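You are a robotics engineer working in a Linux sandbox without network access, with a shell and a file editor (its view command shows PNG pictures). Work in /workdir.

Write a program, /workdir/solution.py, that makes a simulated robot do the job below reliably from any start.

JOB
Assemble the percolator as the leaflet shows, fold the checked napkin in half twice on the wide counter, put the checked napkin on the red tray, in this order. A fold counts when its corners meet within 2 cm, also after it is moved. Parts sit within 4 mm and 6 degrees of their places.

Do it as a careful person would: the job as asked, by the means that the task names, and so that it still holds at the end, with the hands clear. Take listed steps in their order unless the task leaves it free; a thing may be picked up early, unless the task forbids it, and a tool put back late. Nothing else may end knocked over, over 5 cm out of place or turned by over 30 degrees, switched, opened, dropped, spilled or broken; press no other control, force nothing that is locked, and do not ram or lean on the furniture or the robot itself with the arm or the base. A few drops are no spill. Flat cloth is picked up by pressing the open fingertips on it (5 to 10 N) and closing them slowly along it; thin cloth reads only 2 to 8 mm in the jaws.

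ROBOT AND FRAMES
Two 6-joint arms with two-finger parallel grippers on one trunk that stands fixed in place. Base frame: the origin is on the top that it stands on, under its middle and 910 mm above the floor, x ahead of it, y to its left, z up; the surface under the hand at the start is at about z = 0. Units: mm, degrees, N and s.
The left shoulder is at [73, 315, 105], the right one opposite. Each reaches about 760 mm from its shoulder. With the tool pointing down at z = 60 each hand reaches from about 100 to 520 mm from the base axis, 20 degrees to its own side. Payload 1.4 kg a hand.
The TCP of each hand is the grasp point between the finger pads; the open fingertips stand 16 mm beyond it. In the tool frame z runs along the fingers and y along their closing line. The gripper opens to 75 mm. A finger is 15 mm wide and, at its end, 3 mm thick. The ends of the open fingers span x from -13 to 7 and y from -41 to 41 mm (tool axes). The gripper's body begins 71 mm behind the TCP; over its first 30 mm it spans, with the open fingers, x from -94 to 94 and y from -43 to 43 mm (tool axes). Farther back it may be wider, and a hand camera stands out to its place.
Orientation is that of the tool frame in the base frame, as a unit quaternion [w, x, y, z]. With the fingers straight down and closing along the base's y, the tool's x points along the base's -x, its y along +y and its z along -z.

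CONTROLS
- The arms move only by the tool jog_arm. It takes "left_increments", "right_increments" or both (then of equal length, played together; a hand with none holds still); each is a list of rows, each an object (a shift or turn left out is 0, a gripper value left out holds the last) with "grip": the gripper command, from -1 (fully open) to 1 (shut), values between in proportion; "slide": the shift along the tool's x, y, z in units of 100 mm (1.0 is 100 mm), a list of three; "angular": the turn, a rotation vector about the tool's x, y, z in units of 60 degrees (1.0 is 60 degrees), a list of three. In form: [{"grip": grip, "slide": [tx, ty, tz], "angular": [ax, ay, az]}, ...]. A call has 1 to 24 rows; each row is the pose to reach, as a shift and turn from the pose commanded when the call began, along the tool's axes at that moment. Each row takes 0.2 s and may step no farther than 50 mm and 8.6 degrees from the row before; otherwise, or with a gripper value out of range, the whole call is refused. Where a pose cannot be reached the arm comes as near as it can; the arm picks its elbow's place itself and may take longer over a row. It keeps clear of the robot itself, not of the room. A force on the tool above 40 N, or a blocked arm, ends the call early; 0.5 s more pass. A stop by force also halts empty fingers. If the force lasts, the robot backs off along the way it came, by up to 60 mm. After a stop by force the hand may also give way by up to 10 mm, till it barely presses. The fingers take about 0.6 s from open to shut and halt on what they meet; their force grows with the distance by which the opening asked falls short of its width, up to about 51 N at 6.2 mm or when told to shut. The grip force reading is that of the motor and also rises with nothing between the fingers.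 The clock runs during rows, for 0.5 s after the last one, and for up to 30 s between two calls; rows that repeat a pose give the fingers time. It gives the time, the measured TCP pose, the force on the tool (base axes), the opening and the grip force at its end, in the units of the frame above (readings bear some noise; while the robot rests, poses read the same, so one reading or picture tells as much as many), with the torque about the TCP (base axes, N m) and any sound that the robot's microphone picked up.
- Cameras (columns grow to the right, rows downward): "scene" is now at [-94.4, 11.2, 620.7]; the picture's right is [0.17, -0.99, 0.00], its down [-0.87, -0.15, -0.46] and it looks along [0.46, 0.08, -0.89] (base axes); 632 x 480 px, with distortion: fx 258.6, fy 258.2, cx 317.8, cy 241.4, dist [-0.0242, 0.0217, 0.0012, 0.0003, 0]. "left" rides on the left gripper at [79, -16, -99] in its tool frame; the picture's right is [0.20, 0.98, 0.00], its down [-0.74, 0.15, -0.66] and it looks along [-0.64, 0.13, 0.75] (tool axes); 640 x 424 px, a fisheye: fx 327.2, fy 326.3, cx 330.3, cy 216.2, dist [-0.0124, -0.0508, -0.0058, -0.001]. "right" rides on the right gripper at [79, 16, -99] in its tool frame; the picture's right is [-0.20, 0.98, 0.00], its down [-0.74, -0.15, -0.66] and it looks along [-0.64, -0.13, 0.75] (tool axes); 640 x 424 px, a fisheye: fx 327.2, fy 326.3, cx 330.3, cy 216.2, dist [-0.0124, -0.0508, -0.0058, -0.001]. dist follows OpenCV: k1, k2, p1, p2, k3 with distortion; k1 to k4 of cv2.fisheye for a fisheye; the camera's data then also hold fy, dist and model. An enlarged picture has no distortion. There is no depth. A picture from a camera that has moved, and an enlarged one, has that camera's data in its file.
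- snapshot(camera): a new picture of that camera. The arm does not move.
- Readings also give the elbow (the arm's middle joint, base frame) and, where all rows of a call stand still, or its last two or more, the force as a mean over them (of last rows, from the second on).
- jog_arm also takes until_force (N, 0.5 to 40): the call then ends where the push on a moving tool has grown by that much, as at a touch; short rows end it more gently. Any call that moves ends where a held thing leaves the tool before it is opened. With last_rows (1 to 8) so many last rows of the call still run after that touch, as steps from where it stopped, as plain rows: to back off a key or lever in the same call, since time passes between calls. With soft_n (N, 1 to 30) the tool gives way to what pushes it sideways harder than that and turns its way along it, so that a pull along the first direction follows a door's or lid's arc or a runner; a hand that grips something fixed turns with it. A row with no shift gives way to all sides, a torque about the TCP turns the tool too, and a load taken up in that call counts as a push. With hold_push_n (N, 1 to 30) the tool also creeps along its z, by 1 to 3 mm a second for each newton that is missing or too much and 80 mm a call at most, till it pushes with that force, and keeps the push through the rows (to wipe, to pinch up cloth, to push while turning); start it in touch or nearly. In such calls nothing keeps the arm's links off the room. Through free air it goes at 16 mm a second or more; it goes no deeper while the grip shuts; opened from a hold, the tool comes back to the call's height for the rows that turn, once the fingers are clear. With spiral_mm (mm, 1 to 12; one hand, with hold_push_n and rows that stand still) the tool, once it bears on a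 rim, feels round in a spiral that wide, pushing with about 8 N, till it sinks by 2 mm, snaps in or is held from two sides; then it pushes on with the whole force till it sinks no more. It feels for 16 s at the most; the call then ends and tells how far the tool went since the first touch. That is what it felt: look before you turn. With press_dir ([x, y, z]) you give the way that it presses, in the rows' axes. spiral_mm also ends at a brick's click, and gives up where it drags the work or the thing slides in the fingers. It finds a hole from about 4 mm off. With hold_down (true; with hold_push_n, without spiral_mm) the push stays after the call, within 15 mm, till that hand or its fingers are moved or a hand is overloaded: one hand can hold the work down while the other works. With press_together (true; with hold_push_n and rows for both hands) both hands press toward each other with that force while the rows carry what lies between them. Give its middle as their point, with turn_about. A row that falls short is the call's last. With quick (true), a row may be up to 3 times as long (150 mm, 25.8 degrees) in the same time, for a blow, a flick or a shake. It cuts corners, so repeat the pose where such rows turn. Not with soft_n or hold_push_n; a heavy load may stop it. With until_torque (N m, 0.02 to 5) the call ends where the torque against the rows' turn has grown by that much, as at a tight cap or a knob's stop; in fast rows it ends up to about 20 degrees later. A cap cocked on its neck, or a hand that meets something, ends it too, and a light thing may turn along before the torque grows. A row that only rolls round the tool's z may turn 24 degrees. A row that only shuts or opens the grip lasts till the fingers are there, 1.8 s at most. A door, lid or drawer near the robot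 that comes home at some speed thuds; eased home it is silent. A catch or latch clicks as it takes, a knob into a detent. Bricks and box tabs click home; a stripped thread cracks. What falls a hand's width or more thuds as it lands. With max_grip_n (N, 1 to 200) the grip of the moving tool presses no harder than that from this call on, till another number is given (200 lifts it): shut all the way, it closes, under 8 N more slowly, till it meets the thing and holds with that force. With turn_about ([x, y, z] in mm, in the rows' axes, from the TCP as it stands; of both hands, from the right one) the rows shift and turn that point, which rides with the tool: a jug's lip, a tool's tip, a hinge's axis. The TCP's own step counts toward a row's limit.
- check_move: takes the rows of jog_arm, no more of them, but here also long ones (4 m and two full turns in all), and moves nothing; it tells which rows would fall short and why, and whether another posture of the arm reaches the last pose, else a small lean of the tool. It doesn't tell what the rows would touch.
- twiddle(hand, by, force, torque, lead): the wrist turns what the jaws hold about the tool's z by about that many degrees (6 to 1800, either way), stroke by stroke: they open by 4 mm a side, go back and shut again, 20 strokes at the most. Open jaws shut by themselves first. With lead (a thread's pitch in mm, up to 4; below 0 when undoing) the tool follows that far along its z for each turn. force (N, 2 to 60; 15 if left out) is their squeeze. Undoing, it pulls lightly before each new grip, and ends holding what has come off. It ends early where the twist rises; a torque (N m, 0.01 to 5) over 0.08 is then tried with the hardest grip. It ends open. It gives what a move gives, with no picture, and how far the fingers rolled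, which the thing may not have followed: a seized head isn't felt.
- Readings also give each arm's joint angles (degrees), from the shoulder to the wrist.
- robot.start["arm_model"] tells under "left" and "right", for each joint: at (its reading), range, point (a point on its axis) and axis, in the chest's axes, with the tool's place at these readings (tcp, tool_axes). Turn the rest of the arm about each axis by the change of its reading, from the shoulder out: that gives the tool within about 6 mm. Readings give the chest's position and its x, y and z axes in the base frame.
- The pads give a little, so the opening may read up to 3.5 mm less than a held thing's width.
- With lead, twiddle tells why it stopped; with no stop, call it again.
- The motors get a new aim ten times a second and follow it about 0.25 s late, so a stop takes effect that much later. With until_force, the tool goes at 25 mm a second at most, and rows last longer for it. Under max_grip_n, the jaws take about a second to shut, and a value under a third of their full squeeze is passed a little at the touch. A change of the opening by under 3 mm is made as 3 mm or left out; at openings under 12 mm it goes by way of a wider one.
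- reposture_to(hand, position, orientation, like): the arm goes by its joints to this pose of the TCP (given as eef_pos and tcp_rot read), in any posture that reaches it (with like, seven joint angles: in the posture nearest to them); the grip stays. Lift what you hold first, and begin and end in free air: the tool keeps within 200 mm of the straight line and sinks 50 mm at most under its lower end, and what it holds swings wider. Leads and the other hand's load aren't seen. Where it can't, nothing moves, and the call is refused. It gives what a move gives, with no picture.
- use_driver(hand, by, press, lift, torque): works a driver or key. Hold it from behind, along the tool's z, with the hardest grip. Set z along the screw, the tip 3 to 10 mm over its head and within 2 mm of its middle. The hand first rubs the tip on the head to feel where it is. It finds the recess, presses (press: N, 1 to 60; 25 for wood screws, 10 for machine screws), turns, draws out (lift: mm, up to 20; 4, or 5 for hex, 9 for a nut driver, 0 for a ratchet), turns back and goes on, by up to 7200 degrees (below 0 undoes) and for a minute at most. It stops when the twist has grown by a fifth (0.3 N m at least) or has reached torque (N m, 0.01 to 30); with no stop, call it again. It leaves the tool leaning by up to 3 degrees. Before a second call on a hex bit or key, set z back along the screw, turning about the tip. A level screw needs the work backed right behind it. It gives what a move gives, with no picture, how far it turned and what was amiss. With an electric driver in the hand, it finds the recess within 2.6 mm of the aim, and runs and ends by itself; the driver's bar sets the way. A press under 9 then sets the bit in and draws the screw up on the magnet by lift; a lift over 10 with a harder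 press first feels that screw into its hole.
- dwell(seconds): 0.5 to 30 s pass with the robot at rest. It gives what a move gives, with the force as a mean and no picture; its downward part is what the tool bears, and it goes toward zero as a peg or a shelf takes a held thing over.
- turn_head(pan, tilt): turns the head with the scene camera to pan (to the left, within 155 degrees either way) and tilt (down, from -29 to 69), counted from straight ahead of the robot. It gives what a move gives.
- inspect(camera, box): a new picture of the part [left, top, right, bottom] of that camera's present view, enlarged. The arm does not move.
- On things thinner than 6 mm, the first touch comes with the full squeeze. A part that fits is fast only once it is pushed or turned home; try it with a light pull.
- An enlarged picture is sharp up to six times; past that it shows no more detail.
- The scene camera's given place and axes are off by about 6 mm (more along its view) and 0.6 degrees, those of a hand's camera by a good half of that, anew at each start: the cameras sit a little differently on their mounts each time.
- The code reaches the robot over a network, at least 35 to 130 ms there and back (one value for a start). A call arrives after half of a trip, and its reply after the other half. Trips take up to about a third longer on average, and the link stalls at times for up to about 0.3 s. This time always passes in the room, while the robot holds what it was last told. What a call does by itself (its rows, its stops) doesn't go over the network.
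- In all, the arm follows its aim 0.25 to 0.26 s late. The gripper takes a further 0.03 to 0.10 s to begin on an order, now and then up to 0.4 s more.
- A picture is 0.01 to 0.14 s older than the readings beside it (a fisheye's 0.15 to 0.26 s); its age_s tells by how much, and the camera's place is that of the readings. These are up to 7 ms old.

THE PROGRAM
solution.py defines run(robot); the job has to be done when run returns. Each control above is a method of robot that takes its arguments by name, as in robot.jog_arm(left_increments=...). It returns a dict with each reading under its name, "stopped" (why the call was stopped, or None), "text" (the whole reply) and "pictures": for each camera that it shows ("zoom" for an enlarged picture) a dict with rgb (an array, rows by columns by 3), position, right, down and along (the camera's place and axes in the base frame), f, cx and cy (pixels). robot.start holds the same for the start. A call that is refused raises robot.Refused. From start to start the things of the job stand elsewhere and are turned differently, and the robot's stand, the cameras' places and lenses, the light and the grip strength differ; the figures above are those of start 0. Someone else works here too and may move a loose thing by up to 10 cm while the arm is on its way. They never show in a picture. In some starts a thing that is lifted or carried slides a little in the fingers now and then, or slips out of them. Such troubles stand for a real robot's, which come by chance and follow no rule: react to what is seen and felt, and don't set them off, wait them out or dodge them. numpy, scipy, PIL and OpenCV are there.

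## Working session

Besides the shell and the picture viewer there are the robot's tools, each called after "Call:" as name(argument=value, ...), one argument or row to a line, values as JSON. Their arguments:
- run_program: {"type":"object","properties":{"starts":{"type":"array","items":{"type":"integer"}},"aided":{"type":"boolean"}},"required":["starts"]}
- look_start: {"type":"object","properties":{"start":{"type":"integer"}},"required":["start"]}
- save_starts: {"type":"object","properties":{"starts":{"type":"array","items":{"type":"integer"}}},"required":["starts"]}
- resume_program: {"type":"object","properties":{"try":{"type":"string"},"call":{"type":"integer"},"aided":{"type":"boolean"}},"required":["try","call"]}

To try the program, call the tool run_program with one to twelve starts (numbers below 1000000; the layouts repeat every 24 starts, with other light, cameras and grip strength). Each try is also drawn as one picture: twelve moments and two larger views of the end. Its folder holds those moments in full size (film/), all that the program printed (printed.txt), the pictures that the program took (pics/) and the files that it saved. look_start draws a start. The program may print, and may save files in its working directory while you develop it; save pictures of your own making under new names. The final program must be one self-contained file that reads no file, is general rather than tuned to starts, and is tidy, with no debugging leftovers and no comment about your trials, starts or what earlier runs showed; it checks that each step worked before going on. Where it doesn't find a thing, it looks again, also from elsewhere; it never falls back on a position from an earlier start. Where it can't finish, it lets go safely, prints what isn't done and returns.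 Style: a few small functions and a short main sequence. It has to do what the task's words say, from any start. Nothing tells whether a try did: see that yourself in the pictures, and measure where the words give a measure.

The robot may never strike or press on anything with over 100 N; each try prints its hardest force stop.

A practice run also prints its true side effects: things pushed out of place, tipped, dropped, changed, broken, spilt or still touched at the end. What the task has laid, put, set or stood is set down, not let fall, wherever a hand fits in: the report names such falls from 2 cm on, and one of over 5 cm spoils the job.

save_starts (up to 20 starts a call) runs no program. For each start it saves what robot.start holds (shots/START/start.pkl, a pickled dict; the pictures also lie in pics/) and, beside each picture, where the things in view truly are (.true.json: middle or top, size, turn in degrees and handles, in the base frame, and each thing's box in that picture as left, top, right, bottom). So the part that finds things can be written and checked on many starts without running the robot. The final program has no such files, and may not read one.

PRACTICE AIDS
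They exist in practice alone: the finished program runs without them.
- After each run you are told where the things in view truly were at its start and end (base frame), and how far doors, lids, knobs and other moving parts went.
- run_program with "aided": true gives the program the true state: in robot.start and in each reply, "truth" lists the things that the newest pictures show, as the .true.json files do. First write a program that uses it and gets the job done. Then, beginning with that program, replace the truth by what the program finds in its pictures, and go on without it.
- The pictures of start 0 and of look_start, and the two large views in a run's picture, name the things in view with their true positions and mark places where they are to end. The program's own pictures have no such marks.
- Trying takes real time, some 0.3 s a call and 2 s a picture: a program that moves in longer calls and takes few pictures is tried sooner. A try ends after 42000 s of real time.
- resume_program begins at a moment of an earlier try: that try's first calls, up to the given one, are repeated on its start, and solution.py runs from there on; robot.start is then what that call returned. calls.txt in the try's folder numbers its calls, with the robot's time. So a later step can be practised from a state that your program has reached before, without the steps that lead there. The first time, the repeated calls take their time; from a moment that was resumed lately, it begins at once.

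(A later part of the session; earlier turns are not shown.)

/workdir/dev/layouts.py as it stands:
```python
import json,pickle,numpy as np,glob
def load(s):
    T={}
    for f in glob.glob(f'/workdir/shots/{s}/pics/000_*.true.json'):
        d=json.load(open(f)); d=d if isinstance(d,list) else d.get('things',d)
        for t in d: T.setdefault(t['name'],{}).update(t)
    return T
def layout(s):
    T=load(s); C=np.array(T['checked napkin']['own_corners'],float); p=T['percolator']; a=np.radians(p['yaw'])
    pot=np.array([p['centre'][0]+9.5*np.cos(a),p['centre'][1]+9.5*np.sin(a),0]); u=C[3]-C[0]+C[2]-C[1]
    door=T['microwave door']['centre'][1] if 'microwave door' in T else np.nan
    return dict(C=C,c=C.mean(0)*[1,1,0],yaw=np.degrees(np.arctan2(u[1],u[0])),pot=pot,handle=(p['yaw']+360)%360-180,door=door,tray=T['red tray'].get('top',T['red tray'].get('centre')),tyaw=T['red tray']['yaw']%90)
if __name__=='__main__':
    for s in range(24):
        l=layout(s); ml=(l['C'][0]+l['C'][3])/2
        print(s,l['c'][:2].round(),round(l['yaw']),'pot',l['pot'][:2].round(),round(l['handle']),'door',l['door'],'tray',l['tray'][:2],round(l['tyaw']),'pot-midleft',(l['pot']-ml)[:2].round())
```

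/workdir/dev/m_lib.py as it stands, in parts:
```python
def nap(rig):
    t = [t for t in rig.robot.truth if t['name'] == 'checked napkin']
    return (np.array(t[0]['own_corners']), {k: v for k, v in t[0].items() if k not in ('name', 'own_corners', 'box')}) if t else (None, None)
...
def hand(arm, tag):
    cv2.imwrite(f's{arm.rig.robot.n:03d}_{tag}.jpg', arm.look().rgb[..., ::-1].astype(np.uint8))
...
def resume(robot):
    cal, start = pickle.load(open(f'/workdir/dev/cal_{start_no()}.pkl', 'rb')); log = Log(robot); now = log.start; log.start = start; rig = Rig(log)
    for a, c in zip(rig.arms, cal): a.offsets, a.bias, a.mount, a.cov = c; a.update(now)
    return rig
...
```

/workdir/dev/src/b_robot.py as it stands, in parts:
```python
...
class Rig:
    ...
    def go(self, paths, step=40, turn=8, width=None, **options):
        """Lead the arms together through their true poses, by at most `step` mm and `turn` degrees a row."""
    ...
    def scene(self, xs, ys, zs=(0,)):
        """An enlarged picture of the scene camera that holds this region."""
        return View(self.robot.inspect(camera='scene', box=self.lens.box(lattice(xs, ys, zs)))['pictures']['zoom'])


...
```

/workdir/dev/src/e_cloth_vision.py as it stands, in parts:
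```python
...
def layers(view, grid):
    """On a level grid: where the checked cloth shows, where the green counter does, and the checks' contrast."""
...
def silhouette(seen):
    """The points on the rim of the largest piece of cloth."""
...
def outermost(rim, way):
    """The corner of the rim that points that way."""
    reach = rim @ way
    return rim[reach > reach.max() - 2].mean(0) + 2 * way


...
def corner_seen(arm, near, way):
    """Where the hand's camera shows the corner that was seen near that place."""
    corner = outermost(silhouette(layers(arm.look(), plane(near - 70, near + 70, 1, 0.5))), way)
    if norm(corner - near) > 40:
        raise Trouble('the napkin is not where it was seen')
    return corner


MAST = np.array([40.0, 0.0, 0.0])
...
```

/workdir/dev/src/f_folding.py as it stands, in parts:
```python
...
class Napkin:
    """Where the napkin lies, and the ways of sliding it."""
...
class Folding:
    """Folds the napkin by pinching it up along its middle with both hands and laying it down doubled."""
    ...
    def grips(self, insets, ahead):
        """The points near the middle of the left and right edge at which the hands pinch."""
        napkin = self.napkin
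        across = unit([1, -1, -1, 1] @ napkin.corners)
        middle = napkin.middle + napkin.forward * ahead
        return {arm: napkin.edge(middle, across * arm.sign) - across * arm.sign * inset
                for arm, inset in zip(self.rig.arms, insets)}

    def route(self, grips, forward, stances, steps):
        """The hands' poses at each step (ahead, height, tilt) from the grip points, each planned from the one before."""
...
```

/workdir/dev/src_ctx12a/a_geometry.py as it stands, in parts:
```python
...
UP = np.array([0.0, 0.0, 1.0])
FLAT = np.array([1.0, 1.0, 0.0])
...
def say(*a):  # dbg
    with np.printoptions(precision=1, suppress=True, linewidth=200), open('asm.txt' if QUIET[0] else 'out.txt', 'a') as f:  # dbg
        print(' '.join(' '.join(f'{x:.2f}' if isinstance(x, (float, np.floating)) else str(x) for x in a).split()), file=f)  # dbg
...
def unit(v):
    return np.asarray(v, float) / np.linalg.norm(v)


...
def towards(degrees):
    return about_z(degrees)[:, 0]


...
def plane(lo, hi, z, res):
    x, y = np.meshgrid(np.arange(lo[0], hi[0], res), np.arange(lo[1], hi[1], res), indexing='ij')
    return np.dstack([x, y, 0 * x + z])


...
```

```bash
cd /workdir && cat dev/src/e_cloth_vision.py dev/src/g_delivery.py dev/src/z_main.py dev/m_lib.py dev/m_k22.py dev/build.py
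```

```text
# ---------------------------------------------------------------- seeing the napkin

Layers = namedtuple('Layers', 'grid cloth counter checks')


def disk(radius):
    return cv2.getStructuringElement(cv2.MORPH_ELLIPSE, (2 * round(radius) + 1,) * 2)


def layers(view, grid):
    """On a level grid: where the checked cloth shows, where the green counter does, and the checks' contrast."""
    res = grid[1, 0, 0] - grid[0, 0, 0]
    image = view.top_down(grid)
    seen = np.isfinite(image).all(-1)
    r, g, b = np.moveaxis(np.nan_to_num(image) + 4, -1, 0)
    counter, yellow = (r < 0.7 * g) & (b < 1.1 * g) & seen, (g - b) / (g + b)
    dots = (yellow > 0.2) & (r > 0.9 * g) & (r < 1.7 * g) & (g > 50) & seen
    level = blur(g * dots, 20 / res) / (blur(dots, 20 / res) + 1e-6)
    cloth = (cv2.dilate(dots.astype(np.uint8), disk(12 / res)) > 0) & ~counter & (g > 0.7 * level) & seen
    share = blur(cloth, 12 / res) + 1e-6
    checks = (yellow - blur(yellow * cloth, 12 / res) / share) * cloth
    return Layers(grid, cloth, counter, checks / np.sqrt(blur(checks ** 2, 12 / res) / share + 1e-3))


COUNTER = plane((90, -480), (640, 90), 1, 2)


def overview(rig, grid):
    """The layers as the scene camera shows them, with the hands out of its way."""
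    rig.park()
    view = rig.scene(grid[[0, -1], 0, 0], grid[0, [0, -1], 1])
    cv2.imwrite(f's{rig.robot.n:03d}_look.jpg', cv2.resize(view.rgb[..., ::-1].astype(np.uint8), (632, 480)))  # dbg
    return layers(view, grid)


def calibrate(arm, reference, sigma=0.5):
    """Match the hand camera's picture of the napkin to the scene camera's, and learn the arm's errors from it."""
    view, move = arm.look(), np.zeros(6)
    start, H = view.pose, arm.sensitivity(view.eye)
    prior = np.linalg.inv(H @ (arm.cov + DRIFT) @ H.T + np.diag([1, 1, 1, .005, .005, .005]) ** 2)
    for scale in np.repeat((7, 4, 2, 1), 5):
        seen, rays = layers(view, reference.grid), reference.grid - view.eye
        known, both = (seen.cloth | seen.counter) & (reference.cloth | reference.counter), seen.cloth & reference.cloth
        terms = [(3 * seen.cloth, 3 * reference.cloth, known), (seen.checks, reference.checks, both)]
        A, b = prior.copy(), -prior @ move
        for mine, theirs, mask in terms[:2 if scale <= 2 else 1]:
            mine, theirs = (blur(image * mask, scale) / (blur(mask, scale) + 1e-3) for image in (mine, theirs))
            (gx, gy), error, d = np.array(np.gradient((mine + theirs) / 2, 2))[:, mask], (mine - theirs)[mask], rays[mask]
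            slope = np.c_[gx, gy, -(gx * d[:, 0] + gy * d[:, 1]) / d[:, 2]]
            J = np.c_[slope, np.cross(d, slope)]
            weighted = J.T * 0.5 / scale ** 2 / ((norm(d) / 200) ** 2 + 0.5) / (1 + (error / 0.7) ** 2)
            A, b = A + weighted @ J, b + weighted @ error
        move = move + np.linalg.solve(A, b)
        view.pose = nudge(start, move)
    match = np.corrcoef(seen.checks[both], reference.checks[both])[0, 1] if both.sum() > 200 else 0
    fits = match > 0.65 or match > 0.25 and np.mean((seen.cloth == reference.cloth)[known]) > 0.9
    if not fits or match < .6: say('cal', arm.side[0], (move * [1, 1, 1, 57, 57, 57]).round(), match, np.mean((seen.cloth == reference.cloth)[known]))  # dbg
    if fits:
        arm.learn(start[:3, 3], move, np.array([1, 1, 1, .01, .01, .01]) * sigma)
    return fits


def warm_up(rig):
    """Learn the left arm's errors from two looks at the napkin."""
    arm = rig.left
    for hand in rig.arms:
        rig.rise(hand, 200)
    reference = overview(rig, COUNTER)
    poses = [tips_at(p, arm.bearing(p) + roll, 10) for p, roll in (([300, -60, 0], 15), ([330, -20, 0], -15))]
    rig.go({arm: arm.swing(arm.raised(poses[0], 260))}, width=75)
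    for T in poses:
        rig.go({arm: arm.raised(T, 170)})
        if not arm.mount.any():
            arm.find_mount()
        calibrate(arm, reference)
    rig.rise(arm, 250)


def silhouette(seen):
    """The points on the rim of the largest piece of cloth."""
    mask = cv2.morphologyEx(seen.cloth.astype(np.uint8), cv2.MORPH_OPEN, disk(1))
    rims = cv2.findContours(mask, cv2.RETR_EXTERNAL, cv2.CHAIN_APPROX_NONE)[0]
    rim = max(rims, key=cv2.contourArea, default=[])
    if len(rim) < 150:
        raise Trouble('the napkin is not in sight')
    return seen.grid[rim[:, 0, 1], rim[:, 0, 0]] * FLAT


def outermost(rim, way):
    """The corner of the rim that points that way."""
    reach = rim @ way
    return rim[reach > reach.max() - 2].mean(0) + 2 * way


def corners_of(rim):
    """The near left, near right, far right and far left corner of a roughly oblong rim."""
    box = np.c_[cv2.boxPoints(cv2.minAreaRect(rim[:, :2].astype(np.float32))), np.zeros(4)]
    yaw = (heading(box[1] - box[0]) + 45) % 90 - 45
    return np.array([outermost(rim, towards(yaw + angle)) for angle in (135, 225, 315, 45)])


def corner_seen(arm, near, way):
    """Where the hand's camera shows the corner that was seen near that place."""
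    corner = outermost(silhouette(layers(arm.look(), plane(near - 70, near + 70, 1, 0.5))), way)
    if norm(corner - near) > 40:
        raise Trouble('the napkin is not where it was seen')
    return corner


MAST = np.array([40.0, 0.0, 0.0])


def obstacles(rig):
    """Posts (place, radius, top) that stand for the pot, its knob, handle and spout, the mast and the microwave."""
    pot, view = find_pot(rig, LID)
    ways = circle([0, 0, 0], 1, 72)
    ring = view.top_down(np.array([pot + r * ways + UP * z for r, z in ((55, 100), (65, 100), (75, 95), (75, 80))])) + 4
    black = (ring.max(-1) < 0.6 * np.nanmedian(ring.max(-1))) & (ring[..., 0] > 0.5 * ring[..., 1])
    handle = ways[np.argmax(black.mean(0) + 0.2 * ways @ unit(pot - view.eye))]
    grid = plane((200, -700), (600, -350), 0, 2)
    red, green, _ = np.moveaxis(np.nan_to_num(rig.scene((200, 600), (-700, -350)).top_down(grid)), -1, 0)
    level = np.log(blur(np.maximum(green - red, 0), 1) + 8)
    front = grid[0, 3 + np.clip(level[:, 6:] - level[:, :-6], 0, 1).mean(0).argmax(), 1]
    return [(pot, 44, 118), (pot, 10, 150), (pot + 65 * handle, 15, 110), (pot - 50 * handle, 10, 118),
            (MAST, 30, 600), (np.array([330, front + 45 - 5000, 0]), 5000, 300)]


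# ---------------------------------------------------------------- the way to the tray

HALF = 90  # half the side of the twice folded napkin
POSES = np.stack(np.meshgrid(np.arange(100, 410, 10), np.arange(-340, 300, 10), np.arange(20, 230, 6), indexing='ij'), -1)
STEPS = lattice(*[(-1, 0, 1)] * 3).astype(int)


def square_room(poses, posts):
    """The room between the posts and the folded napkin at the poses (x, y, heading)."""
    room = np.inf
    for place, radius, _ in posts:
        d = (place[0] - poses[..., 0] + 1j * (place[1] - poses[..., 1])) * np.exp(-1j * np.radians(poses[..., 2]))
        dx, dy = np.abs(d.real) - HALF, np.abs(d.imag) - HALF
        room = np.minimum(room, np.hypot(np.maximum(dx, 0), np.maximum(dy, 0)) + np.minimum(np.maximum(dx, dy), 0) - radius)
    return room


def tightness(room):
    return 1 + (np.maximum(25 - room, 0) / 8) ** 2


def pull_cost(poses, tray, posts, base):
    """How bad it is to pull the napkin straight ahead from these poses on to the tray."""
    angle, places = np.radians(poses[..., 2]), poses * FLAT
    ways = np.stack([np.cos(angle), np.sin(angle), 0 * angle], -1)
    ahead, aside = np.sum((tray[:3, 3] - places) * ways, -1), np.cross(ways, tray[:3, 3] - places)[..., 2]
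    rooms = [square_room(poses + ways * ahead[..., None] * f, posts) for f in np.linspace(0, 1, 10)]
    cramped = np.maximum(195 - norm(places + ways * HALF / 2 - base), 0) + np.maximum(15 - off_tray(tray, places + ways * (HALF + 20)), 0)
    return 2 * np.abs(ahead) / 10 * np.mean(tightness(np.array(rooms)), 0) + (aside / 8) ** 2 + cramped + 1e3 * ((ahead < 0) | (poses[..., 2] > 100))


def plan_lane(pose, tray, posts, base):
    """The poses (x, y, heading) through which the napkin slides to where it is best pulled on to the tray."""
    square = lattice(*[np.linspace(-TRAY_HALF, TRAY_HALF, 9)] * 2, [0])
    rim = [(p, -10, 0) for p in apply(tray, square[np.abs(square).max(1) == TRAY_HALF])]
    costs, stop = tightness(square_room(POSES, posts + rim)), pull_cost(POSES, tray, posts, base)
    to_go, lengths = stop, 0.5 * norm(STEPS)
    for _ in range(90):
        to_go = np.minimum(stop, costs + grey_erosion(to_go, structure=-lengths.reshape(3, 3, 3), mode='nearest'))
    index, path = np.unravel_index(norm(POSES - pose).argmin(), stop.shape), [pose]
    while to_go[index] < stop[index] - 4 * (len(path) == 1):
        options = np.clip(index + STEPS, 0, np.array(stop.shape) - 1)
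        index = tuple(options[np.argmin(to_go[tuple(options.T)] + lengths)])
        path.append(POSES[index])
    return uniform_filter1d(np.array(path + path[-1:] * 2, float), 5, axis=0, mode='nearest') if path[1:] else []


class Delivery:
    """Takes the folded napkin to the tray. It stays lying all the way, as its layers would slip if it hung."""

    def __init__(self, napkin):
        self.rig, self.napkin = napkin.rig, napkin
        self.heading, self.tray = 180, None  # the way that the second crease faces

    def look(self, near):
        """Find the napkin, and which of its sides is the second crease."""
        self.napkin.look(near)
        self.heading += (heading(self.napkin.forward) - self.heading + 45) % 90 - 45

    def stage(self):
        """Slide the napkin round the pot, crease first, till it lies before the tray."""
        rig, napkin = self.rig, self.napkin
        posts = [napkin.posts[0], (MAST, 30, 0), napkin.posts[-1]]
        posts += [(arm.base + [0, y, 0], 50 - abs(y) / 4, 0) for arm in rig.arms for y in (-65, 0, 65)]
        for _ in range(10):
            pose = at_height(napkin.middle, self.heading)
            path = plan_lane(pose, self.tray, posts, rig.left.base)
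            if len(path) < 5:
                return
            arm = rig.right if pose[1] < -120 else rig.left
            reach = np.maximum(norm((path - pose) * FLAT) / 170, (path[:, 1] + 170) / 100 * (arm is rig.right))
            path = path[np.maximum.accumulate(reach) < 1]
            say('lane', pose.round(), path[-1].round(), square_room(path, posts).min())  # dbg
            napkin.slide(arm, napkin.middle, [motion(napkin.middle, (step - pose) * FLAT, step[2] - pose[2]) for step in path])
            self.heading += 0.85 * (path[-1, 2] - pose[2])
            self.look(path[-1] * FLAT)
        raise Trouble('the napkin does not get to the tray')

    def pull(self):
        """Pin the napkin behind its crease, roll the crease up against that finger, and draw it over the tray's rim."""
        rig, napkin, arm, way = self.rig, self.napkin, self.rig.left, towards(self.heading)
        pin = napkin.edge(napkin.middle, way) - way * 42
        move = (self.tray[:3, 3] - napkin.middle) * FLAT
        napkin.approach(arm, pin + way * OPENING / 2, self.heading + np.array([-90, 90]),
                        [rigid(p=way * d + UP * 35) for d in (-30, 50, 130)], OPENING)
        close(arm, 'g')  # dbg
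        rows = [jog_row(inv(arm.pose) @ shift(arm.pose, way * (max(width, 8) - OPENING) / 2), width)
                for width in (*range(OPENING, 12, -4), 0, 0, 0)]
        try:
            rig.jog({arm: rows}, hold_push_n=PRESS, press_dir=downward(arm))
        except Trouble:
            rig.jaws(arm, 0, 0)
        say('rolled', arm.width); close(arm, 'g')  # dbg
        if arm.width > 1:
            held = arm.pose
            rig.go({arm: shift(held, UP * 40)}, step=10)
            moves = [way * (move @ way) * f for f in (0.1, 0.3, 0.5, 0.7)] + [move]
            rig.go({arm: [arm.raised(shift(held, d), 35) for d in moves]}, step=8)
            rig.go({arm: arm.raised(shift(held, move), TRAY_FLOOR + 10)}, step=8)
            shot(rig, 'x'); close(arm, 'g')  # dbg
        rig.jaws(arm, 20, 40, 60)
        rig.rise(arm, 200)
        self.look(self.tray[:3, 3] * FLAT)

    def tidy(self):
        """Slide the napkin clear of the tray's rim."""
        napkin = self.napkin
        for _ in range(3):
            say('tidy', off_tray(self.tray, napkin.rim).max())  # dbg
            if off_tray(self.tray, napkin.rim).max() < -12:
                return
            move = (self.tray[:3, 3] - napkin.middle) * FLAT
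            angle = (heading(self.tray[:3, 0]) - self.heading + 45) % 90 - 45
            napkin.slide(self.rig.left, at_height(napkin.middle, TRAY_FLOOR),
                         [motion(napkin.middle, move * f, angle * f) for f in np.linspace(0.2, 1, 5)])
            self.look(self.tray[:3, 3] * FLAT)

    def run(self):
        self.look(self.napkin.middle)
        self.tray = find_tray(self.rig.scene((110, 620), (90, 640), (0, 20)))
        self.stage()
        self.pull()
        self.tidy()


# ---------------------------------------------------------------- the job

def run(robot):
    robot = Log(robot)  # dbg
    rig = Rig(robot)
    napkin = Napkin(rig)
    folding = Folding(napkin)
    try:
        warm_up(rig)
        Assembly(rig).run()
        keep(rig)  # dbg
        napkin.look()
        napkin.posts = obstacles(rig)
        rig.on_cloth = True
        folding.fold((16, 16), 0, 50, 26)
        napkin.look()
        folding.turn()
        keep(rig)  # dbg
        folding.fold((42, 26), 10, 50, 26)
        napkin.look()
        keep(rig)  # dbg
        Delivery(napkin).run()
    except Trouble as trouble:
        QUIET[0] = 0; say('FAILED', trouble)
def nap(rig):
    t = [t for t in rig.robot.truth if t['name'] == 'checked napkin']
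    return (np.array(t[0]['own_corners']), {k: v for k, v in t[0].items() if k not in ('name', 'own_corners', 'box')}) if t else (None, None)
def start_no(): return int(os.getcwd().split('start')[-1].split('_')[0])
def variant(): return start_no() // 24
def shot(rig, tag, full=False):
    v = rig.scene((110, 600), (-460, 60)); C, t = nap(rig)
    if tag != 'x': cv2.imwrite(f's{rig.robot.n:03d}_{tag}.jpg', cv2.resize(v.rgb[..., ::-1].astype(np.uint8), (632, 480)))
    if C is not None and tag == 'look': say(tag, str(C.astype(int).tolist()).replace(' ', ''), norm(C - np.roll(C, -1, 0)).round(), norm(C[:2] - C[2:]).round(), 'z', t['top_z'], '#', rig.robot.n)
    return v
def hand(arm, tag):
    cv2.imwrite(f's{arm.rig.robot.n:03d}_{tag}.jpg', arm.look().rgb[..., ::-1].astype(np.uint8))
def keep(rig): pickle.dump(([(a.offsets, a.bias, a.mount, a.cov) for a in rig.arms], dict(rig.robot.start)), open(f'/workdir/dev/cal_{start_no()}.pkl', 'wb'))
def resume(robot):
    cal, start = pickle.load(open(f'/workdir/dev/cal_{start_no()}.pkl', 'rb')); log = Log(robot); now = log.start; log.start = start; rig = Rig(log)
    for a, c in zip(rig.arms, cal): a.offsets, a.bias, a.mount, a.cov = c; a.update(now)
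    return rig
def close(arm, tag):
    v = arm.look(apply(arm.pose, lattice((-30, 50), (-60, 60), (-10, 20)))); cv2.imwrite(f's{arm.rig.robot.n:03d}_{tag}.jpg', cv2.resize(v.rgb[..., ::-1].astype(np.uint8), (632, 480)))
def run_no(): return int(os.path.basename(os.getcwd().split('_start')[0]))
def report(N):
    C, t = nap(N.rig)
    if C is None: say('look', N.middle[:2].round(), N.sides.round(), '#', N.rig.robot.n); return
    D = norm(C[:, None] - C); f = N.forward; rel = (C - C.mean(0)) @ np.c_[f, np.cross(UP, f)]
    say('look', N.middle[:2].round(), round(heading(f)), N.sides.round(), 'gaps', *[round(d) for d in D[np.triu_indices(4, 1)] if d < 200], str(rel.round().astype(int).tolist()).replace(' ', '') if D.max() < 200 else str(np.round((C[np.argsort(C[:, 2])[::-1]][[0]] * 0 + C[[2, 3] if D[1, 2] < 200 else [1, 3]] - C[[1, 0] if D[1, 2] < 200 else [0, 2]]) @ np.c_[f, np.cross(UP, f)]).astype(int).tolist()).replace(' ', '') * int(np.sort(D[0])[1] < 200), 'z', round(t['top_z']), '#', N.rig.robot.n)
    return C
def setup(robot):
    global LID
    rig = Rig(Log(robot)); warm_up(rig); napkin = Napkin(rig); napkin.look()
    LID, keepit = POT, LID; napkin.posts = obstacles(rig); LID = keepit
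    return rig, napkin
def quiet(f, *a):
    QUIET[0] = 1
    try: return f(*a)
    finally: QUIET[0] = 0
def tent(N):
    rig = N.rig; [hand(a, 't') for a in rig.arms]; C = nap(rig)[0]
    if C is None or N.C is None: return
    second = N.sides[1] < 250; pairs = [(rig.right, 3, 2), (rig.right, 0, 1)] if second else [(rig.right, 1, 2), (rig.left, 0, 3)]
    say('tent', *[f'{norm(C[j] - a.tip):.0f}-{norm(C[i] - a.tip):.0f}' for a, i, j in pairs], 'z', *[round(a.tip[2]) for a in rig.arms], '#', rig.robot.n)
def laid(N):
    rig = N.rig; close(rig.right, 'q'); C = nap(rig)[0]
    if C is not None and N.sides[1] < 250: say('laid', C.mean(0)[:2].round(), str((C - C.mean(0))[:, :2].round().astype(int).tolist()).replace(' ', ''), *[a.tip.round() for a in rig.arms])
def hung(N):
    rig = N.rig
    if N.sides[1] > 250: return
    hand(rig.right, 'h'); C = nap(rig)[0]
    if C is not None: say('hung', str((C - rig.right.tip).round().astype(int).tolist()).replace(' ', ''), round(rig.left.tip[2]))
def posts(rig):
    global LID
    if start_no() in (3, 29, 42): return obstacles(rig)
    LID, keepit = POT, LID; p = obstacles(rig); LID = keepit; return p

def rel(N, tag, *pts):
    rig = N.rig; C = nap(rig)[0]
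    if C is None or N.C is None: return
    f = N.forward; M = np.c_[-f, np.cross(UP, f), UP]
    say(tag, str(((C[[0, 3, 1, 2]] - N.C[0]) @ M).round().astype(int).tolist()).replace(' ', ''), *[((p - N.corners[2]) @ M).round().astype(int) for p in pts], '#', rig.robot.n)
def run(robot):
    if robot.start['t'] > 1: rig = resume(robot); napkin = Napkin(rig); quiet(napkin.look); napkin.posts = posts(rig)
    else: rig, napkin = setup(robot)
    rig.on_cloth = True; F = Folding(napkin)
    try:
        if robot.start['t'] < 1: quiet(F.fold, (16, 16), 0, 50, 26); quiet(napkin.look); F.turn(); keep(rig)
        F.flip(); napkin.look(); m = napkin.middle
        cv2.imwrite('s999_z.jpg', cv2.resize(rig.scene(m[0] + np.array([-130, 130]), m[1] + np.array([-150, 150])).rgb[..., ::-1].astype(np.uint8), (632, 480)))
    except Trouble as t: say('FAILED', t)
import sys,glob,re
final='--final' in sys.argv; extra=[a for a in sys.argv[1:] if a.endswith('.py')]
files=sorted(glob.glob('/workdir/dev/src/[a-y]_*.py'))+([] if final else ['/workdir/dev/m_lib.py'])+(extra or ['/workdir/dev/src/z_main.py'])
s=''.join(open(f).read() for f in files)
if final: s=''.join(l for l in s.splitlines(True) if not l.rstrip().endswith('# dbg'))
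open('/workdir/solution.py','w').write(s); compile(s,'solution.py','exec'); print(len(s.splitlines()),'lines')

import dis,builtins,types
g={}; exec(compile(s,'solution.py','exec'),g)
def walk(c):
    for i in dis.get_instructions(c):
        if i.opname=='LOAD_GLOBAL' and i.argval not in g and not hasattr(builtins,i.argval): print('UNDEFINED',i.argval,c.co_name); globals()['bad']=1
    for k in c.co_consts:
        if isinstance(k,types.CodeType): walk(k)
bad=0; walk(compile(s,'solution.py','exec')); sys.exit(bad)
```

```bash
cd /workdir && cat dev/src/d_assembly.py && cat lg.sh tags.py && tail -5 dev/src/b_robot.py && grep -n "class Log" -A22 dev/src/*.py
```

```text
# ---------------------------------------------------------------- the percolator

CARRY = 127  # height of a carried part's foot
TRIALS = [(0, 0), (-2, 0), (2, 0), (-4, 0), (4, 0), (0, 2), (0, -2), (-6, 0), (6, 0)]  # offsets for feeling the way in


class Assembly:
    """Puts the parts into the pot with the left hand, steered by its camera."""

    def __init__(self, rig):
        self.rig, self.arm, self.todo = rig, rig.left, list(PARTS)
        self.pot, self.stem_offset, self.hold, self.missed = None, np.zeros(3), None, []

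    def sight(self, view, part, p, span, sized=True):
        """The place of a standing part; if it is sized, the size at which it shows corrects the hand's height."""
        if part is SPRING and span < 5:
            place = locate(view, part, p, 12, 0.4)
        else:
            place = locate(view, part, p, span, 1.5, sized * (10 if span > 20 else 3))
        say(' sight', part.name, None if place is None else place - p, SCORE[0])  # dbg
        if place is None:
            return None
        before = self.arm.pose
        if sized and part is not SPRING:
            self.arm.learn_height(place, p[2], 1)
        change = self.arm.pose @ inv(before)
        view.pose = change @ view.pose
        return at_height(apply(change, place), p[2])

    def grasp_poses(self, part, p, yaw, lean):
        """Hovering, just above the part, gripping it, and lifted."""
        back = towards(yaw) * (25 if part is STEM else 10)
        points = p + UP * (part.height + 30) - back, p + UP * (part.height + 5), p + UP * max(part.grip, 5)
        return [tips_at(point, yaw, lean) for point in (*points, at_height(p, CARRY + part.grip))]

    def choose_grasp(self, part, p):
        """The yaw and lean that leave the hand most room, and with which it also reaches over the pot."""
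        arm, over, options = self.arm, at_height(self.pot, CARRY + part.grip + 8), []
        least = next((a for a in range(18, 45) if arm.solve(tips_at(over, arm.bearing(over), a))[1] > 4), 45)
        for lean in (least, least + 6, least + 12):
            for roll in range(-120, 121, 15):
                poses = self.grasp_poses(part, p, arm.bearing(p) + roll, lean)
                room = min(arm.clearance(T, [(self.pot, 48, 118)])[0] for T in poses)
                options.append((min(room, 12) - 0.03 * abs(roll) - (lean - least), arm.bearing(p) + roll, lean))
            if max(options)[0] > 0:
                break
        say(part.name, 'grasp', np.array(max(options)), arm.bearing(p))  # dbg
        if max(options)[0] < -25:
            raise Trouble(f'there is no room to grip the {part.name}')
        return max(options)[1:]

    def pick(self, part):
        rig, arm = self.rig, self.arm
        rig.park()
        if self.pot is None:
            self.pot = find_pot(rig)[0]
        view = rig.scene((110, 620), (90, 640), (0, 20))
        ruled_out = [p for p in self.missed if sum(norm(p - q) < 8 for q in self.missed) > 1]
        p = survey(view, find_tray(view), self.todo, ruled_out)[part]
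        say(part.name, p, truth(rig, part.name))  # dbg
        self.missed.append(p)
        yaw, lean = self.choose_grasp(part, p)
        rig.go({arm: arm.swing(shift(self.grasp_poses(part, p, yaw, lean)[0], UP * 40))}, width=part.opening)
        for stage, span in enumerate((30, 6, 4)):
            rig.go({arm: self.grasp_poses(part, p, yaw, lean)[stage]}, step=25)
            if stage == 2 and part is SPRING:
                rig.touch(arm, p[2])
            p = self.sight(arm.look(envelope(part, p, span + 4)), part, p, span)
            if p is None:
                raise Trouble(f'the {part.name} is not where it was seen')
        _, _, grasp, lifted = self.grasp_poses(part, p, yaw, lean)
        if norm((arm.tip - p)[:2]) > 1.5:
            rig.settle({arm: grasp}, 1.2)
        hold = inv(arm.pose) @ rigid(about_z(yaw), p)
        hold[1, 3] = 0
        rig.jaws(arm, 0, 0)
        say(' tip err', arm.tip - p - UP * part.grip, 'width', arm.width)  # dbg
        if not 3 < arm.width < 28:
            raise Trouble(f'the {part.name} was not gripped')
        self.hold, self.missed = hold, []
        rig.go({arm: line(arm.pose, lifted, 40)}, step=25)

    @property
    def foot(self):
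        return (self.arm.pose @ self.hold)[:3, 3]

    def held_at(self, p):
        """The hand's pose that stands the held part upright at p."""
        return rigid(about_z(self.arm.bearing(self.pot)), p) @ inv(self.hold)

    def watch(self, part, span, trust):
        """Take a picture of the held part over the pot and update the places of both."""
        arm = self.arm
        view = arm.look(np.vstack([envelope(POT, self.pot, span + 3), envelope(part, self.foot, 6)]))
        if part is not SPRING:
            before, tilt = arm.pose @ self.hold, 0.03 if part in (STEM, STRAINER) else 0
            (near, score), (slid, slid_score) = refine(view, part, before, 4, tilt), best_fit(view, part, before, 12, 1.5, 10, tilt)
            say('  held', gap(before, near) * [1, 1, 1, 57, 57, 57], score, slid_score); dump(view, part, near, score)  # dbg
            if slid_score > max(score + 0.15, FOUND):
                say('  SLID', gap(before, slid) * [1, 1, 1, 57, 57, 57]); dump(view, part, slid, slid_score)  # dbg
                self.hold = inv(arm.pose) @ slid
            elif score > FOUND:
                self.hold = inv(arm.pose) @ nudge(before, gap(before, near) * trust)
        view.hide(apply(arm.pose @ self.hold, envelope(part, np.zeros(3), 1.5, part.body)))
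        pot = self.sight(view, POT, self.pot, span, part is not LID or span > 20)
        if pot is None:
            self.pot = None
            raise Trouble('the pot is not where it was seen')
        self.pot = pot

    def align(self, part, offset):
        """Bring the held part just over its way in."""
        low = part.entry + (14 if part is LID else 4)
        for look, z in enumerate((low + 7, low, low, low)):
            self.rig.go({self.arm: self.held_at(at_height(self.pot + offset, z))}, step=25)
            self.watch(part, 5, 1 / (look + 2))
            say('  err', self.foot - self.pot - offset, 'true', truth(self.rig, part.name, 'percolator'))  # dbg
            if z == low and norm((self.foot - self.pot - offset)[:2]) < 0.8:
                break

    def feel_rim(self):
        """Rest the held lid across the pot's rim, to learn its height."""
        rig, arm = self.rig, self.arm
        aside = at_height(self.pot + 15 * towards(arm.bearing(self.pot)), LID.entry + 14)
        rig.go({arm: self.held_at(aside)}, step=25)
        rig.push(arm, 3, 10)
        say('  rim', self.foot - self.pot)  # dbg
        arm.learn_height(self.foot, LID.entry, 0.3)
        rig.go({arm: self.held_at(aside + UP * 6)}, step=10)
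        self.watch(LID, 12, 0.5)

    def threaded(self):
        """Whether the stem's tip stands out of the held spring."""
        self.rig.go({self.arm: self.held_at(at_height(self.foot, 84))}, step=10)
        view = self.arm.look(envelope(STEM_TIP, at_height(self.foot, 92), 22, 20))
        tip = locate(view, STEM_TIP, self.foot * FLAT, 15, 0.5)
        say('  threaded', None if tip is None else tip - self.foot, SCORE[0])  # dbg
        return tip is not None and norm((tip - self.foot)[:2]) < 7

    def insert(self, part):
        rig, arm = self.rig, self.arm
        if self.pot is None:
            rig.park()
            self.pot = find_pot(rig)[0]
        rig.go({arm: arm.swing(self.held_at(at_height(self.pot, CARRY + 8)))}, step=25)
        self.watch(part, 30, 1)
        if part is LID:
            self.feel_rim()
        for trial in TRIALS:
            offset = self.stem_offset * (part is not LID) + about_z(arm.bearing(self.pot)) @ np.r_[trial, 0]
            self.align(part, offset)
            rig.clicked = False
            rig.push(arm, 3, 8 if part is LID else 5)
            say('  entry', trial, self.foot - self.pot)  # dbg
            if self.seat(part, offset):
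                return
            rig.go({arm: line(arm.pose, self.held_at(at_height(self.foot, part.entry + 10)), 10)}, step=10)
        raise Trouble(f'the {part.name} does not go in')

    def seat(self, part, offset):
        """Take the held part from its way in down to its seat; False if it is stuck or beside its way."""
        rig, arm = self.rig, self.arm
        if part is LID:
            for force in (12, 20, 28, 30):
                if not rig.clicked and self.foot[2] < part.entry - 2.5:
                    with suppress(Trouble):
                        rig.push(arm, force, 4)
                    say('  lid', force, self.foot - self.pot, rig.clicked)  # dbg
            with suppress(Trouble):
                rig.push(arm, 3, 3)
            return rig.clicked
        if self.foot[2] > part.entry - 4.5 or (part is SPRING and not self.threaded()):
            return False
        if part is not DISC:
            goal = self.held_at(at_height(self.pot + offset, part.seat + 1))
            rig.go({arm: line(arm.pose, goal, 10)}, step=10)
        if part is not SPRING:
            rig.push(arm, 3, 6)
        say('  seat', self.foot - self.pot)  # dbg
        return self.foot[2] < part.seat + (12 if part is SPRING else 5)

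    def release(self, part):
        rig, arm = self.rig, self.arm
        rig.jaws(arm, *[min(arm.width + 11, 75)] * 2)
        self.hold = None
        rig.go({arm: line(arm.pose, shift(arm.pose, UP * ((170 if part is LID else 140) - arm.tip[2])), 20)}, step=25)
        rig.jaws(arm, 70)

    def is_seated(self, part):
        """Look whether the part sits in its place, and where the stem's tip stands."""
        view = self.arm.look(envelope(POT, self.pot, 14))
        say('  after', truth(self.rig, part.name, 'percolator'))  # dbg
        pot = self.sight(view, POT, self.pot, 8)
        self.pot = self.pot if pot is None else pot
        if part in (STEM, SPRING, STRAINER):
            tip = locate(view, STEM_TIP, self.pot, 4, 0.5)
            say('  tip', None if tip is None else tip - self.pot, SCORE[0], truth(self.rig, 'pump stem', 'percolator'))  # dbg
            if tip is not None:
                self.stem_offset = tip - self.pot
            if part is not STRAINER:
                return tip is not None
        seen = locate(view, part, at_height(self.pot, part.seat), 4, 1, 3)
        say('  seen', None if seen is None else seen - self.pot, SCORE[0])  # dbg
        return seen is not None

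    def fit(self, part):
        """Pick the part up, unless it is held already, and put it in its place."""
        rig, arm = self.rig, self.arm
        if arm.width < 3 or self.hold is None:
            self.hold = None
            rig.jaws(arm, part.opening)
            rig.rise(arm, 150)
            self.pick(part)
        else:
            rig.rise(arm, CARRY + part.grip + 8)
        self.insert(part)

    def run(self):
        QUIET[0] = 1  # dbg
        for part in PARTS:
            attempt(self.fit, part, tries=6)
            attempt(self.release, part, tries=3)
            if not (part is LID or self.is_seated(part) or self.is_seated(part)):  # the lid has clicked
                raise Trouble(f'the {part.name} is not in its place')
            self.todo.remove(part)
        self.rig.rise(self.arm, 200)
        QUIET[0] = 0; self.rig.park(); self.rig.scene((200, 500), (0, 250)); say('ASM', *[truth(self.rig, p.name, 'percolator') for p in PARTS], self.rig.robot.t)  # dbg


def truth(rig, name, base=None):  # dbg
    def one(n):  # dbg
        t = [t for t in rig.robot.truth if (t['name'] == n if n == 'percolator' else t['name'].endswith(n)) and 'centre' in t]  # dbg
        if not t: return np.full(4, np.nan)  # dbg
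        t = t[0]; c = at_height(t['centre'], t['foot_top_z'][0])  # dbg
        return np.r_[c + 9.5 * towards(t['yaw']) * (n == 'percolator'), t['tilt']]  # dbg
    return (one(name) - (one(base) if base else 0)) if rig.robot.truth else ''  # dbg
TRUTH = [[]]  # dbg
class Log:  # dbg
    def __init__(s, robot): s.r, s.start, s.Refused, s.truth, s.n, s.t = robot, robot.start, robot.Refused, robot.start.get('truth', []), 0, 0  # dbg
    def __getattr__(s, n):  # dbg
        def g(**kw):  # dbg
            r = getattr(s.r, n)(**kw); s.n += 1; s.t = r.get('t', s.t)  # dbg
            if r.get('pictures'): s.truth = TRUTH[0] = r.get('truth', [])  # dbg
            return r  # dbg
        return g  # dbg
#!/bin/bash
for d in "$@"; do echo "= ${d#runs/}"; grep -v -E "${V:-^mount|left the tool|^approach|^slid}" $d/out.txt | sed -e 's/NOTE None ..//; s/ out of reach, approached as far as the arm can: row [0-9]* (row [0-9]*//; s/ (1 is at the shoulder)//' | uniq -w 34 | cut -c1-130; done
import cv2,numpy as np,sys,glob
# tags.py "a b c:0 c:1" size dirs
tags=sys.argv[1].split(); S=int(sys.argv[2]); rows=[]
def g(im): return (255*(im/max(np.percentile(im,99),1)).clip(0,1)**.75).astype(np.uint8)
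for d in sys.argv[3:]:
    ims=[]
    for t in tags:
        t,_,i=t.partition(':')
        try: im=cv2.imread(sorted(glob.glob(f'{d}/s*_{t}.jpg'))[int(i or -1)])
        except: im=np.zeros((480,632,3),np.uint8)
        im=im[60:400,130:498] if t=='look' else im[60:440,110:522] if im.shape[0]==480 else im[:,90:550]
        ims.append(cv2.resize(g(im),(S,S*12//13),interpolation=cv2.INTER_AREA))
    r=np.hstack(ims); cv2.putText(r,d[5:],(2,14),0,.5,(0,255,255),1)
    n=-(-len(tags)*S//1950); k=-(-len(tags)//n); r=np.hstack([r,np.zeros((r.shape[0],(k*n-len(tags))*S,3),np.uint8)]); rows+=np.split(r,n,1)
cv2.imwrite('pics/m.png',np.vstack(rows))
    if width is not None:
        row['grip'] = float(1 - 2 * width / 75)
    return row


dev/src/d_assembly.py:238:class Log:  # dbg
dev/src/d_assembly.py-239-    def __init__(s, robot): s.r, s.start, s.Refused, s.truth, s.n, s.t = robot, robot.start, robot.Refused, robot.start.get('truth', []), 0, 0  # dbg
dev/src/d_assembly.py-240-    def __getattr__(s, n):  # dbg
dev/src/d_assembly.py-241-        def g(**kw):  # dbg
dev/src/d_assembly.py-242-            r = getattr(s.r, n)(**kw); s.n += 1; s.t = r.get('t', s.t)  # dbg
dev/src/d_assembly.py-243-            if r.get('pictures'): s.truth = TRUTH[0] = r.get('truth', [])  # dbg
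dev/src/d_assembly.py-244-            return r  # dbg
dev/src/d_assembly.py-245-        return g  # dbg
```

```bash
cd /workdir && V='^mount|left the tool|^approach|^slid|^turn|^touch|gaps z' ./lg.sh runs/100*; cat dev/off.py dev/t8.py
```

```text
= 100_start101
look [ 300. -159.] 2 [338. 165.] gaps 8 5 [[-5,2],[-7,3]] z 17 # 106
scrape [7, -3, 10, -4, 28] 1.70 -48 [[7,-11,11],[13,-10,5]]
scrape [0, -6, 3, -8, 31] 1.50 -35
held [[25,20,25],[28,12,27],[339,2,0],[344,5,1]] [25 22 22] # 157
up [[-29,19,149],[-28,11,149],[186,-11,0],[191,-10,1]] [173 1 0] [185 140 8] # 159
down [[178,6,19],[179,-1,19],[188,-10,0],[193,-9,1]] [174 4 16] # 166
look [ 369. -174.] 2 [172. 170.] gaps 11 15 14 5 4 2 [[5,-7],[1,0],[-4,3],[-2,4]] z 28 # 170
= 100_start113
look [ 282. -151.] 3 [346. 170.] gaps 10 10 [[-9,6],[-10,0]] z 17 # 96
scrape [5, -3, 4, -5, 24] 1.80 -44 [[-8,2,15],[2,2,9]]
scrape [4, -4, 4, -6, 28] 1.80 -50
held [[28,20,26],[32,9,26],[339,-4,0],[347,2,1]] [27 17 24] # 146
up [[-27,26,150],[-28,14,149],[191,10,0],[199,15,1]] [187 28 0] [193 170 8] # 148
down [[193,35,16],[193,22,15],[181,11,0],[190,14,1]] [187 30 16] # 155
look [ 332. -130.] 15 [176. 167.] gaps 24 15 5 9 30 20 [[-8,3],[14,-7],[6,-3],[-12,6]] z 21 # 159
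= 100_start90
look [ 298. -204.] 1 [343. 164.] gaps 10 9 [[-9,0],[-10,-2]] z 17 # 104
scrape [5, -3, 4, -4, 20] 1.90 -48 [[7,-2,14],[17,-2,16]]
scrape [4, -4, 3, -6, 27] 1.90 -42
held [[25,19,23],[28,10,16],[339,3,0],[348,3,1]] [25 21 22] # 157
up [[-29,18,144],[-34,9,138],[196,-5,0],[204,-5,1]] [187 7 0] [190 145 8] # 159
down [[189,9,16],[185,0,11],[211,-5,0],[219,-4,1]] [188 8 16] # 166
look [ 350. -222.] -7 [180. 167.] gaps 18 25 4 8 18 25 [[8,1],[-5,-3],[-13,-1],[10,3]] z 27 # 170
= 100_start99
look [ 282. -159.] 16 [340. 169.] gaps 8 9 [[-6,7],[-7,3]] z 16 # 102
look [ 294. -166.] 2 [342. 167.] gaps 8 8 [[-6,6],[-8,2]] z 16 # 146
scrape [5, -3, 10, -4, 29] 2.30 -53 [[3,7,9],[11,8,4]]
scrape [5, -4, 3, -6, 23] 0.00 -23
FAILED the fingers catch no cloth
import sys,pickle,types,importlib.util; sys.path.insert(0,'/workdir/dev')
import numpy as np
from layouts import layout
spec=importlib.util.spec_from_file_location('S','/workdir/solution.py'); S=importlib.util.module_from_spec(spec); spec.loader.exec_module(S)
def rig(s): return S.Rig(types.SimpleNamespace(start=pickle.load(open(f'/workdir/shots/{s}/start.pkl','rb'))))
def posts(l):
    pot=l['pot']; h=S.towards(l['handle'])
    return [(pot,44,118),(pot,10,150),(pot+65*h,15,110),(pot-50*h,10,118),(S.MAST,30,600),(np.array([330,l['door']+65-5000,0]),5000,300)]
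from off import *
R=rig(3)
for s in range(24):
    l=layout(s); P=posts(l); best=[]
    for y in range(-290,-120,15):
      for h in (-15,0,15):
        f=S.towards(h); left=np.cross(S.UP,f); far=np.array([465.,y,0]); out=[]
        for arm,opts in ((R.left,[(25,40),(25,25),(15,40)]),(R.right,[(0,-35),(-10,-35)])):
            c=far+left*85*arm.sign; r=[]
            for lean,sw in opts:
                o=S.towards(h+sw); r.append(min(arm.clearance(S.slanted(arm,c-o*d,f,lean,t,sw),P)[0] for d,t in ((5,-9),(45,-7))))
            out.append((round(max(r)),int(np.argmax(r))))
        best.append((min(out[0][0],out[1][0],30)-abs(h)*.2,y,h,out))
    b=max(best); b0=max(x for x in best if x[2]==0)
    print(s,l['c'][:2].round().astype(int),round(l['yaw']),'pot',l['pot'][:2].round().astype(int),round(l['handle']),int(l['door']),b[1:],b0[:2])
```

```bash
cd /workdir; for d in runs/100* runs/098* runs/095*; do grep -h "^look" $d/asm.txt | cut -c1-120; done; nproc
```

```text
look [ 348. -185.] 4 [163. 343.] gaps 7 5 [[-2,-5],[-4,-6]] z 17 # 52
look [ 343. -164.] 2 [174. 354.] gaps 10 11 [[-7,-8],[-2,-10]] z 17 # 55
look [ 350. -232.] 4 [161. 347.] gaps 10 9 [[-1,-9],[1,-10]] z 17 # 54
look [ 342. -190.] 3 [169. 342.] gaps 9 9 [[-7,-6],[-5,-7]] z 16 # 57
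look [ 349. -183.] 4 [162. 344.] gaps 8 8 [[-4,-7],[1,-8]] z 17 # 49
look [ 342. -163.] 2 [176. 353.] gaps 8 9 [[-6,-7],[-2,-8]] z 16 # 60
look [ 351. -228.] 5 [161. 345.] gaps 8 7 [[-1,-7],[0,-8]] z 17 # 53
look [ 342. -181.] 1 [168. 342.] gaps 9 12 [[-9,-8],[-5,-8]] z 16 # 54
look [ 290. -162.] 6 [339. 169.] gaps 10 11 [[-7,8],[-10,3]] z 17 # 1
2
```

```bash
cd /workdir && cp -r dev/src dev/src_ctx13a && cat > dev/m_k24.py <<'EOF'
def run(robot):
    rig = resume(robot); napkin = Napkin(rig); rig.on_cloth = True; F = Folding(napkin)
    napkin.posts = [(MAST, 30, 600)]
    forward = towards(2); left = np.cross(UP, forward); M = np.c_[-forward, left]
    arms = rig.arms[::-1]; grips = {a: a.tip * FLAT for a in arms}; stances = dict.fromkeys(arms, (30, 0, 0))
    end = np.mean(list(grips.values()), 0) - forward * 165
    rig.go(F.route(grips, forward, stances, [(0, 60, 20), (25, 105, 30), (60, 150, 40)]), step=12)
    PATHS = [[(130, 140, 30), (92, 103, 30), (55, 67, 40), (22, 34, 40), (0, 15, 40)],
             [(110, 140, 30), (68, 103, 30), (35, 67, 40), (12, 34, 40), (0, 15, 40)],
             [(90, 140, 30), (45, 103, 30), (20, 67, 40), (5, 34, 40), (0, 15, 40)]]
    for k, steps in enumerate(PATHS):
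        rim = silhouette(layers(rig.scene(end[0] + np.array([-110, 110]), end[1] + np.array([-160, 160])), plane(end - 170, end + 170, 1, 1)))
        ways = {a: unit(left * a.sign - 1.5 * forward) for a in arms}; lying = {a: outermost(rim, ways[a]) for a in arms}
        C0 = nap(rig)[0]; ends = {a: lying[a] + forward * 18 - left * a.sign * 13 + UP * 8 * (a is rig.left) for a in arms}
        say('path', k, *[p[:2].round() for p in lying.values()])
        paths = F.route(ends, forward, stances, steps)
        for i in range(5):
            (rig.go if i < 4 else rig.settle)({a: p[i] for a, p in paths.items()}, step=12)
            if i == 0: continue
            out = []
            for a in arms:
                try: out.append(((corner_seen(a, lying[a], ways[a]) - lying[a]) @ M).round().astype(int))
                except Trouble: out.append('-')
            C, t = nap(rig)
            say(i, 'true', ((C[1:3].mean(0) - C0[1:3].mean(0)) @ M).round().astype(int), 'seen', *out, 'tip', ((rig.right.tip - ends[rig.right]) @ M).round().astype(int), round(t['top_z']))
            if i > 1: hand(rig.right, 't')
        rig.go(F.route(ends, forward, stances, [(55, 67, 40), (130, 140, 30), (200, 150, 40)]), step=15)
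EOF
python3 dev/build.py dev/m_k24.py
```

```text
1500 lines
```

Call:
resume_program(
  try="100_start90",
  call=157,
  aided=true,
)

```text
start 90: the program ran to its end; ended at 283 s after 61 calls; force stops 0; side effects: gingham napkin is still touched; picture: runs/101_start90/film.png
truly, at the start (base frame, mm): percolator middle [439.0, 66.0, 58.0], turned 9.0 degrees; pump stem middle [260.0, 223.0, 56.0], turned -161.0 degrees; coil spring middle [303.0, 296.0, 12.0], turned -161.0 degrees; coffee strainer middle [381.0, 257.0, 22.0], turned -161.0 degrees; spreader disc middle [339.0, 382.0, 10.0], turned -161.0 degrees; percolator lid middle [224.0, 335.0, 24.0], turned -161.0 degrees; checked napkin middle [376.0, -256.0, 0.0], its own corners [[175.0, -107.0, 1.0], [229.0, -446.0, 1.0], [568.0, -398.0, 1.0], [513.0, -60.0, 1.0]], 100% lying open; wide counter top [400.0, 20.0, 0.0], turned -90.0 degrees; red tray top [297.0, 299.0, 4.0], turned -161.0 degrees; red tray middle [297.0, 299.0, 6.0], turned -161.0 degrees; microwave door middle [481.0, -543.0, 144.0], turned to 0.0 degrees (shut 0.0, open 100.0); microwave time dial middle [236.0, -518.0, 149.0], turned to 0.0 degrees (shut 0.0, open 330.0); microwave stop button middle [258.0, -527.0, 47.0], slid to -0.0 (shut 0.0, open 2.0); percolator leaflet middle [680.0, 210.0, 133.0], turned -99.0 degrees; microwave start button middle [214.0, -527.0, 47.0], slid to -0.0 (shut 0.0, open 2.0); splint basket middle [630.0, 630.0, 43.0], turned -180.0 degrees
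truly, at the end (base frame, mm): percolator middle [439.0, 66.0, 58.0], turned 9.0 degrees; pump stem middle [260.0, 223.0, 56.0], turned -161.0 degrees; coil spring middle [303.0, 296.0, 12.0], turned -161.0 degrees; coffee strainer middle [381.0, 257.0, 22.0], turned -161.0 degrees; spreader disc middle [339.0, 382.0, 10.0], turned -161.0 degrees; percolator lid middle [224.0, 335.0, 24.0], turned -161.0 degrees; checked napkin middle [396.0, -220.0, 41.0], its own corners [[459.0, -279.0, 149.0], [257.0, -298.0, 1.0], [251.0, -297.0, 2.0], [464.0, -287.0, 144.0]], 36% lying open; wide counter top [400.0, 20.0, 0.0], turned -90.0 degrees; red tray top [297.0, 299.0, 4.0], turned -161.0 degrees; microwave door middle [481.0, -543.0, 144.0], turned to 0.0 degrees (shut 0.0, open 100.0); microwave stop button middle [258.0, -527.0, 47.0], slid to -0.0 (shut 0.0, open 2.0); percolator leaflet middle [680.0, 210.0, 133.0], turned -99.0 degrees; microwave turntable middle [472.0, -713.0, 49.0], turned to 0.0 degrees (shut 0.0, open 90.0)
truly, parts that move: microwave door turns from 0 (shut) to 100 (open) degrees: 0 at the start, 0 to 0 on the way, 0 at the end; microwave time dial turns from 0 (shut) to 330 (open) degrees: 0 at the start, 0 to 0 on the way, 0 at the end; microwave stop button slides from 0 (shut) to 2 (open) mm: -0 at the start, -0 to -0 on the way, -0 at the end; microwave start button slides from 0 (shut) to 2 (open) mm: -0 at the start, -0 to -0 on the way, -0 at the end; microwave turntable turns from 0 (shut) to 90 (open) degrees: 0 at the start, 0 to 0 on the way, 0 at the end; toaster cancel button slides from 0 (shut) to 2 (open) mm: -0 at the start, -0 to -0 on the way, -0 at the end; toaster browning dial turns from 0 (shut) to 250 (open) degrees: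 100 at the start, 100 to 100 on the way, 100 at the end
```

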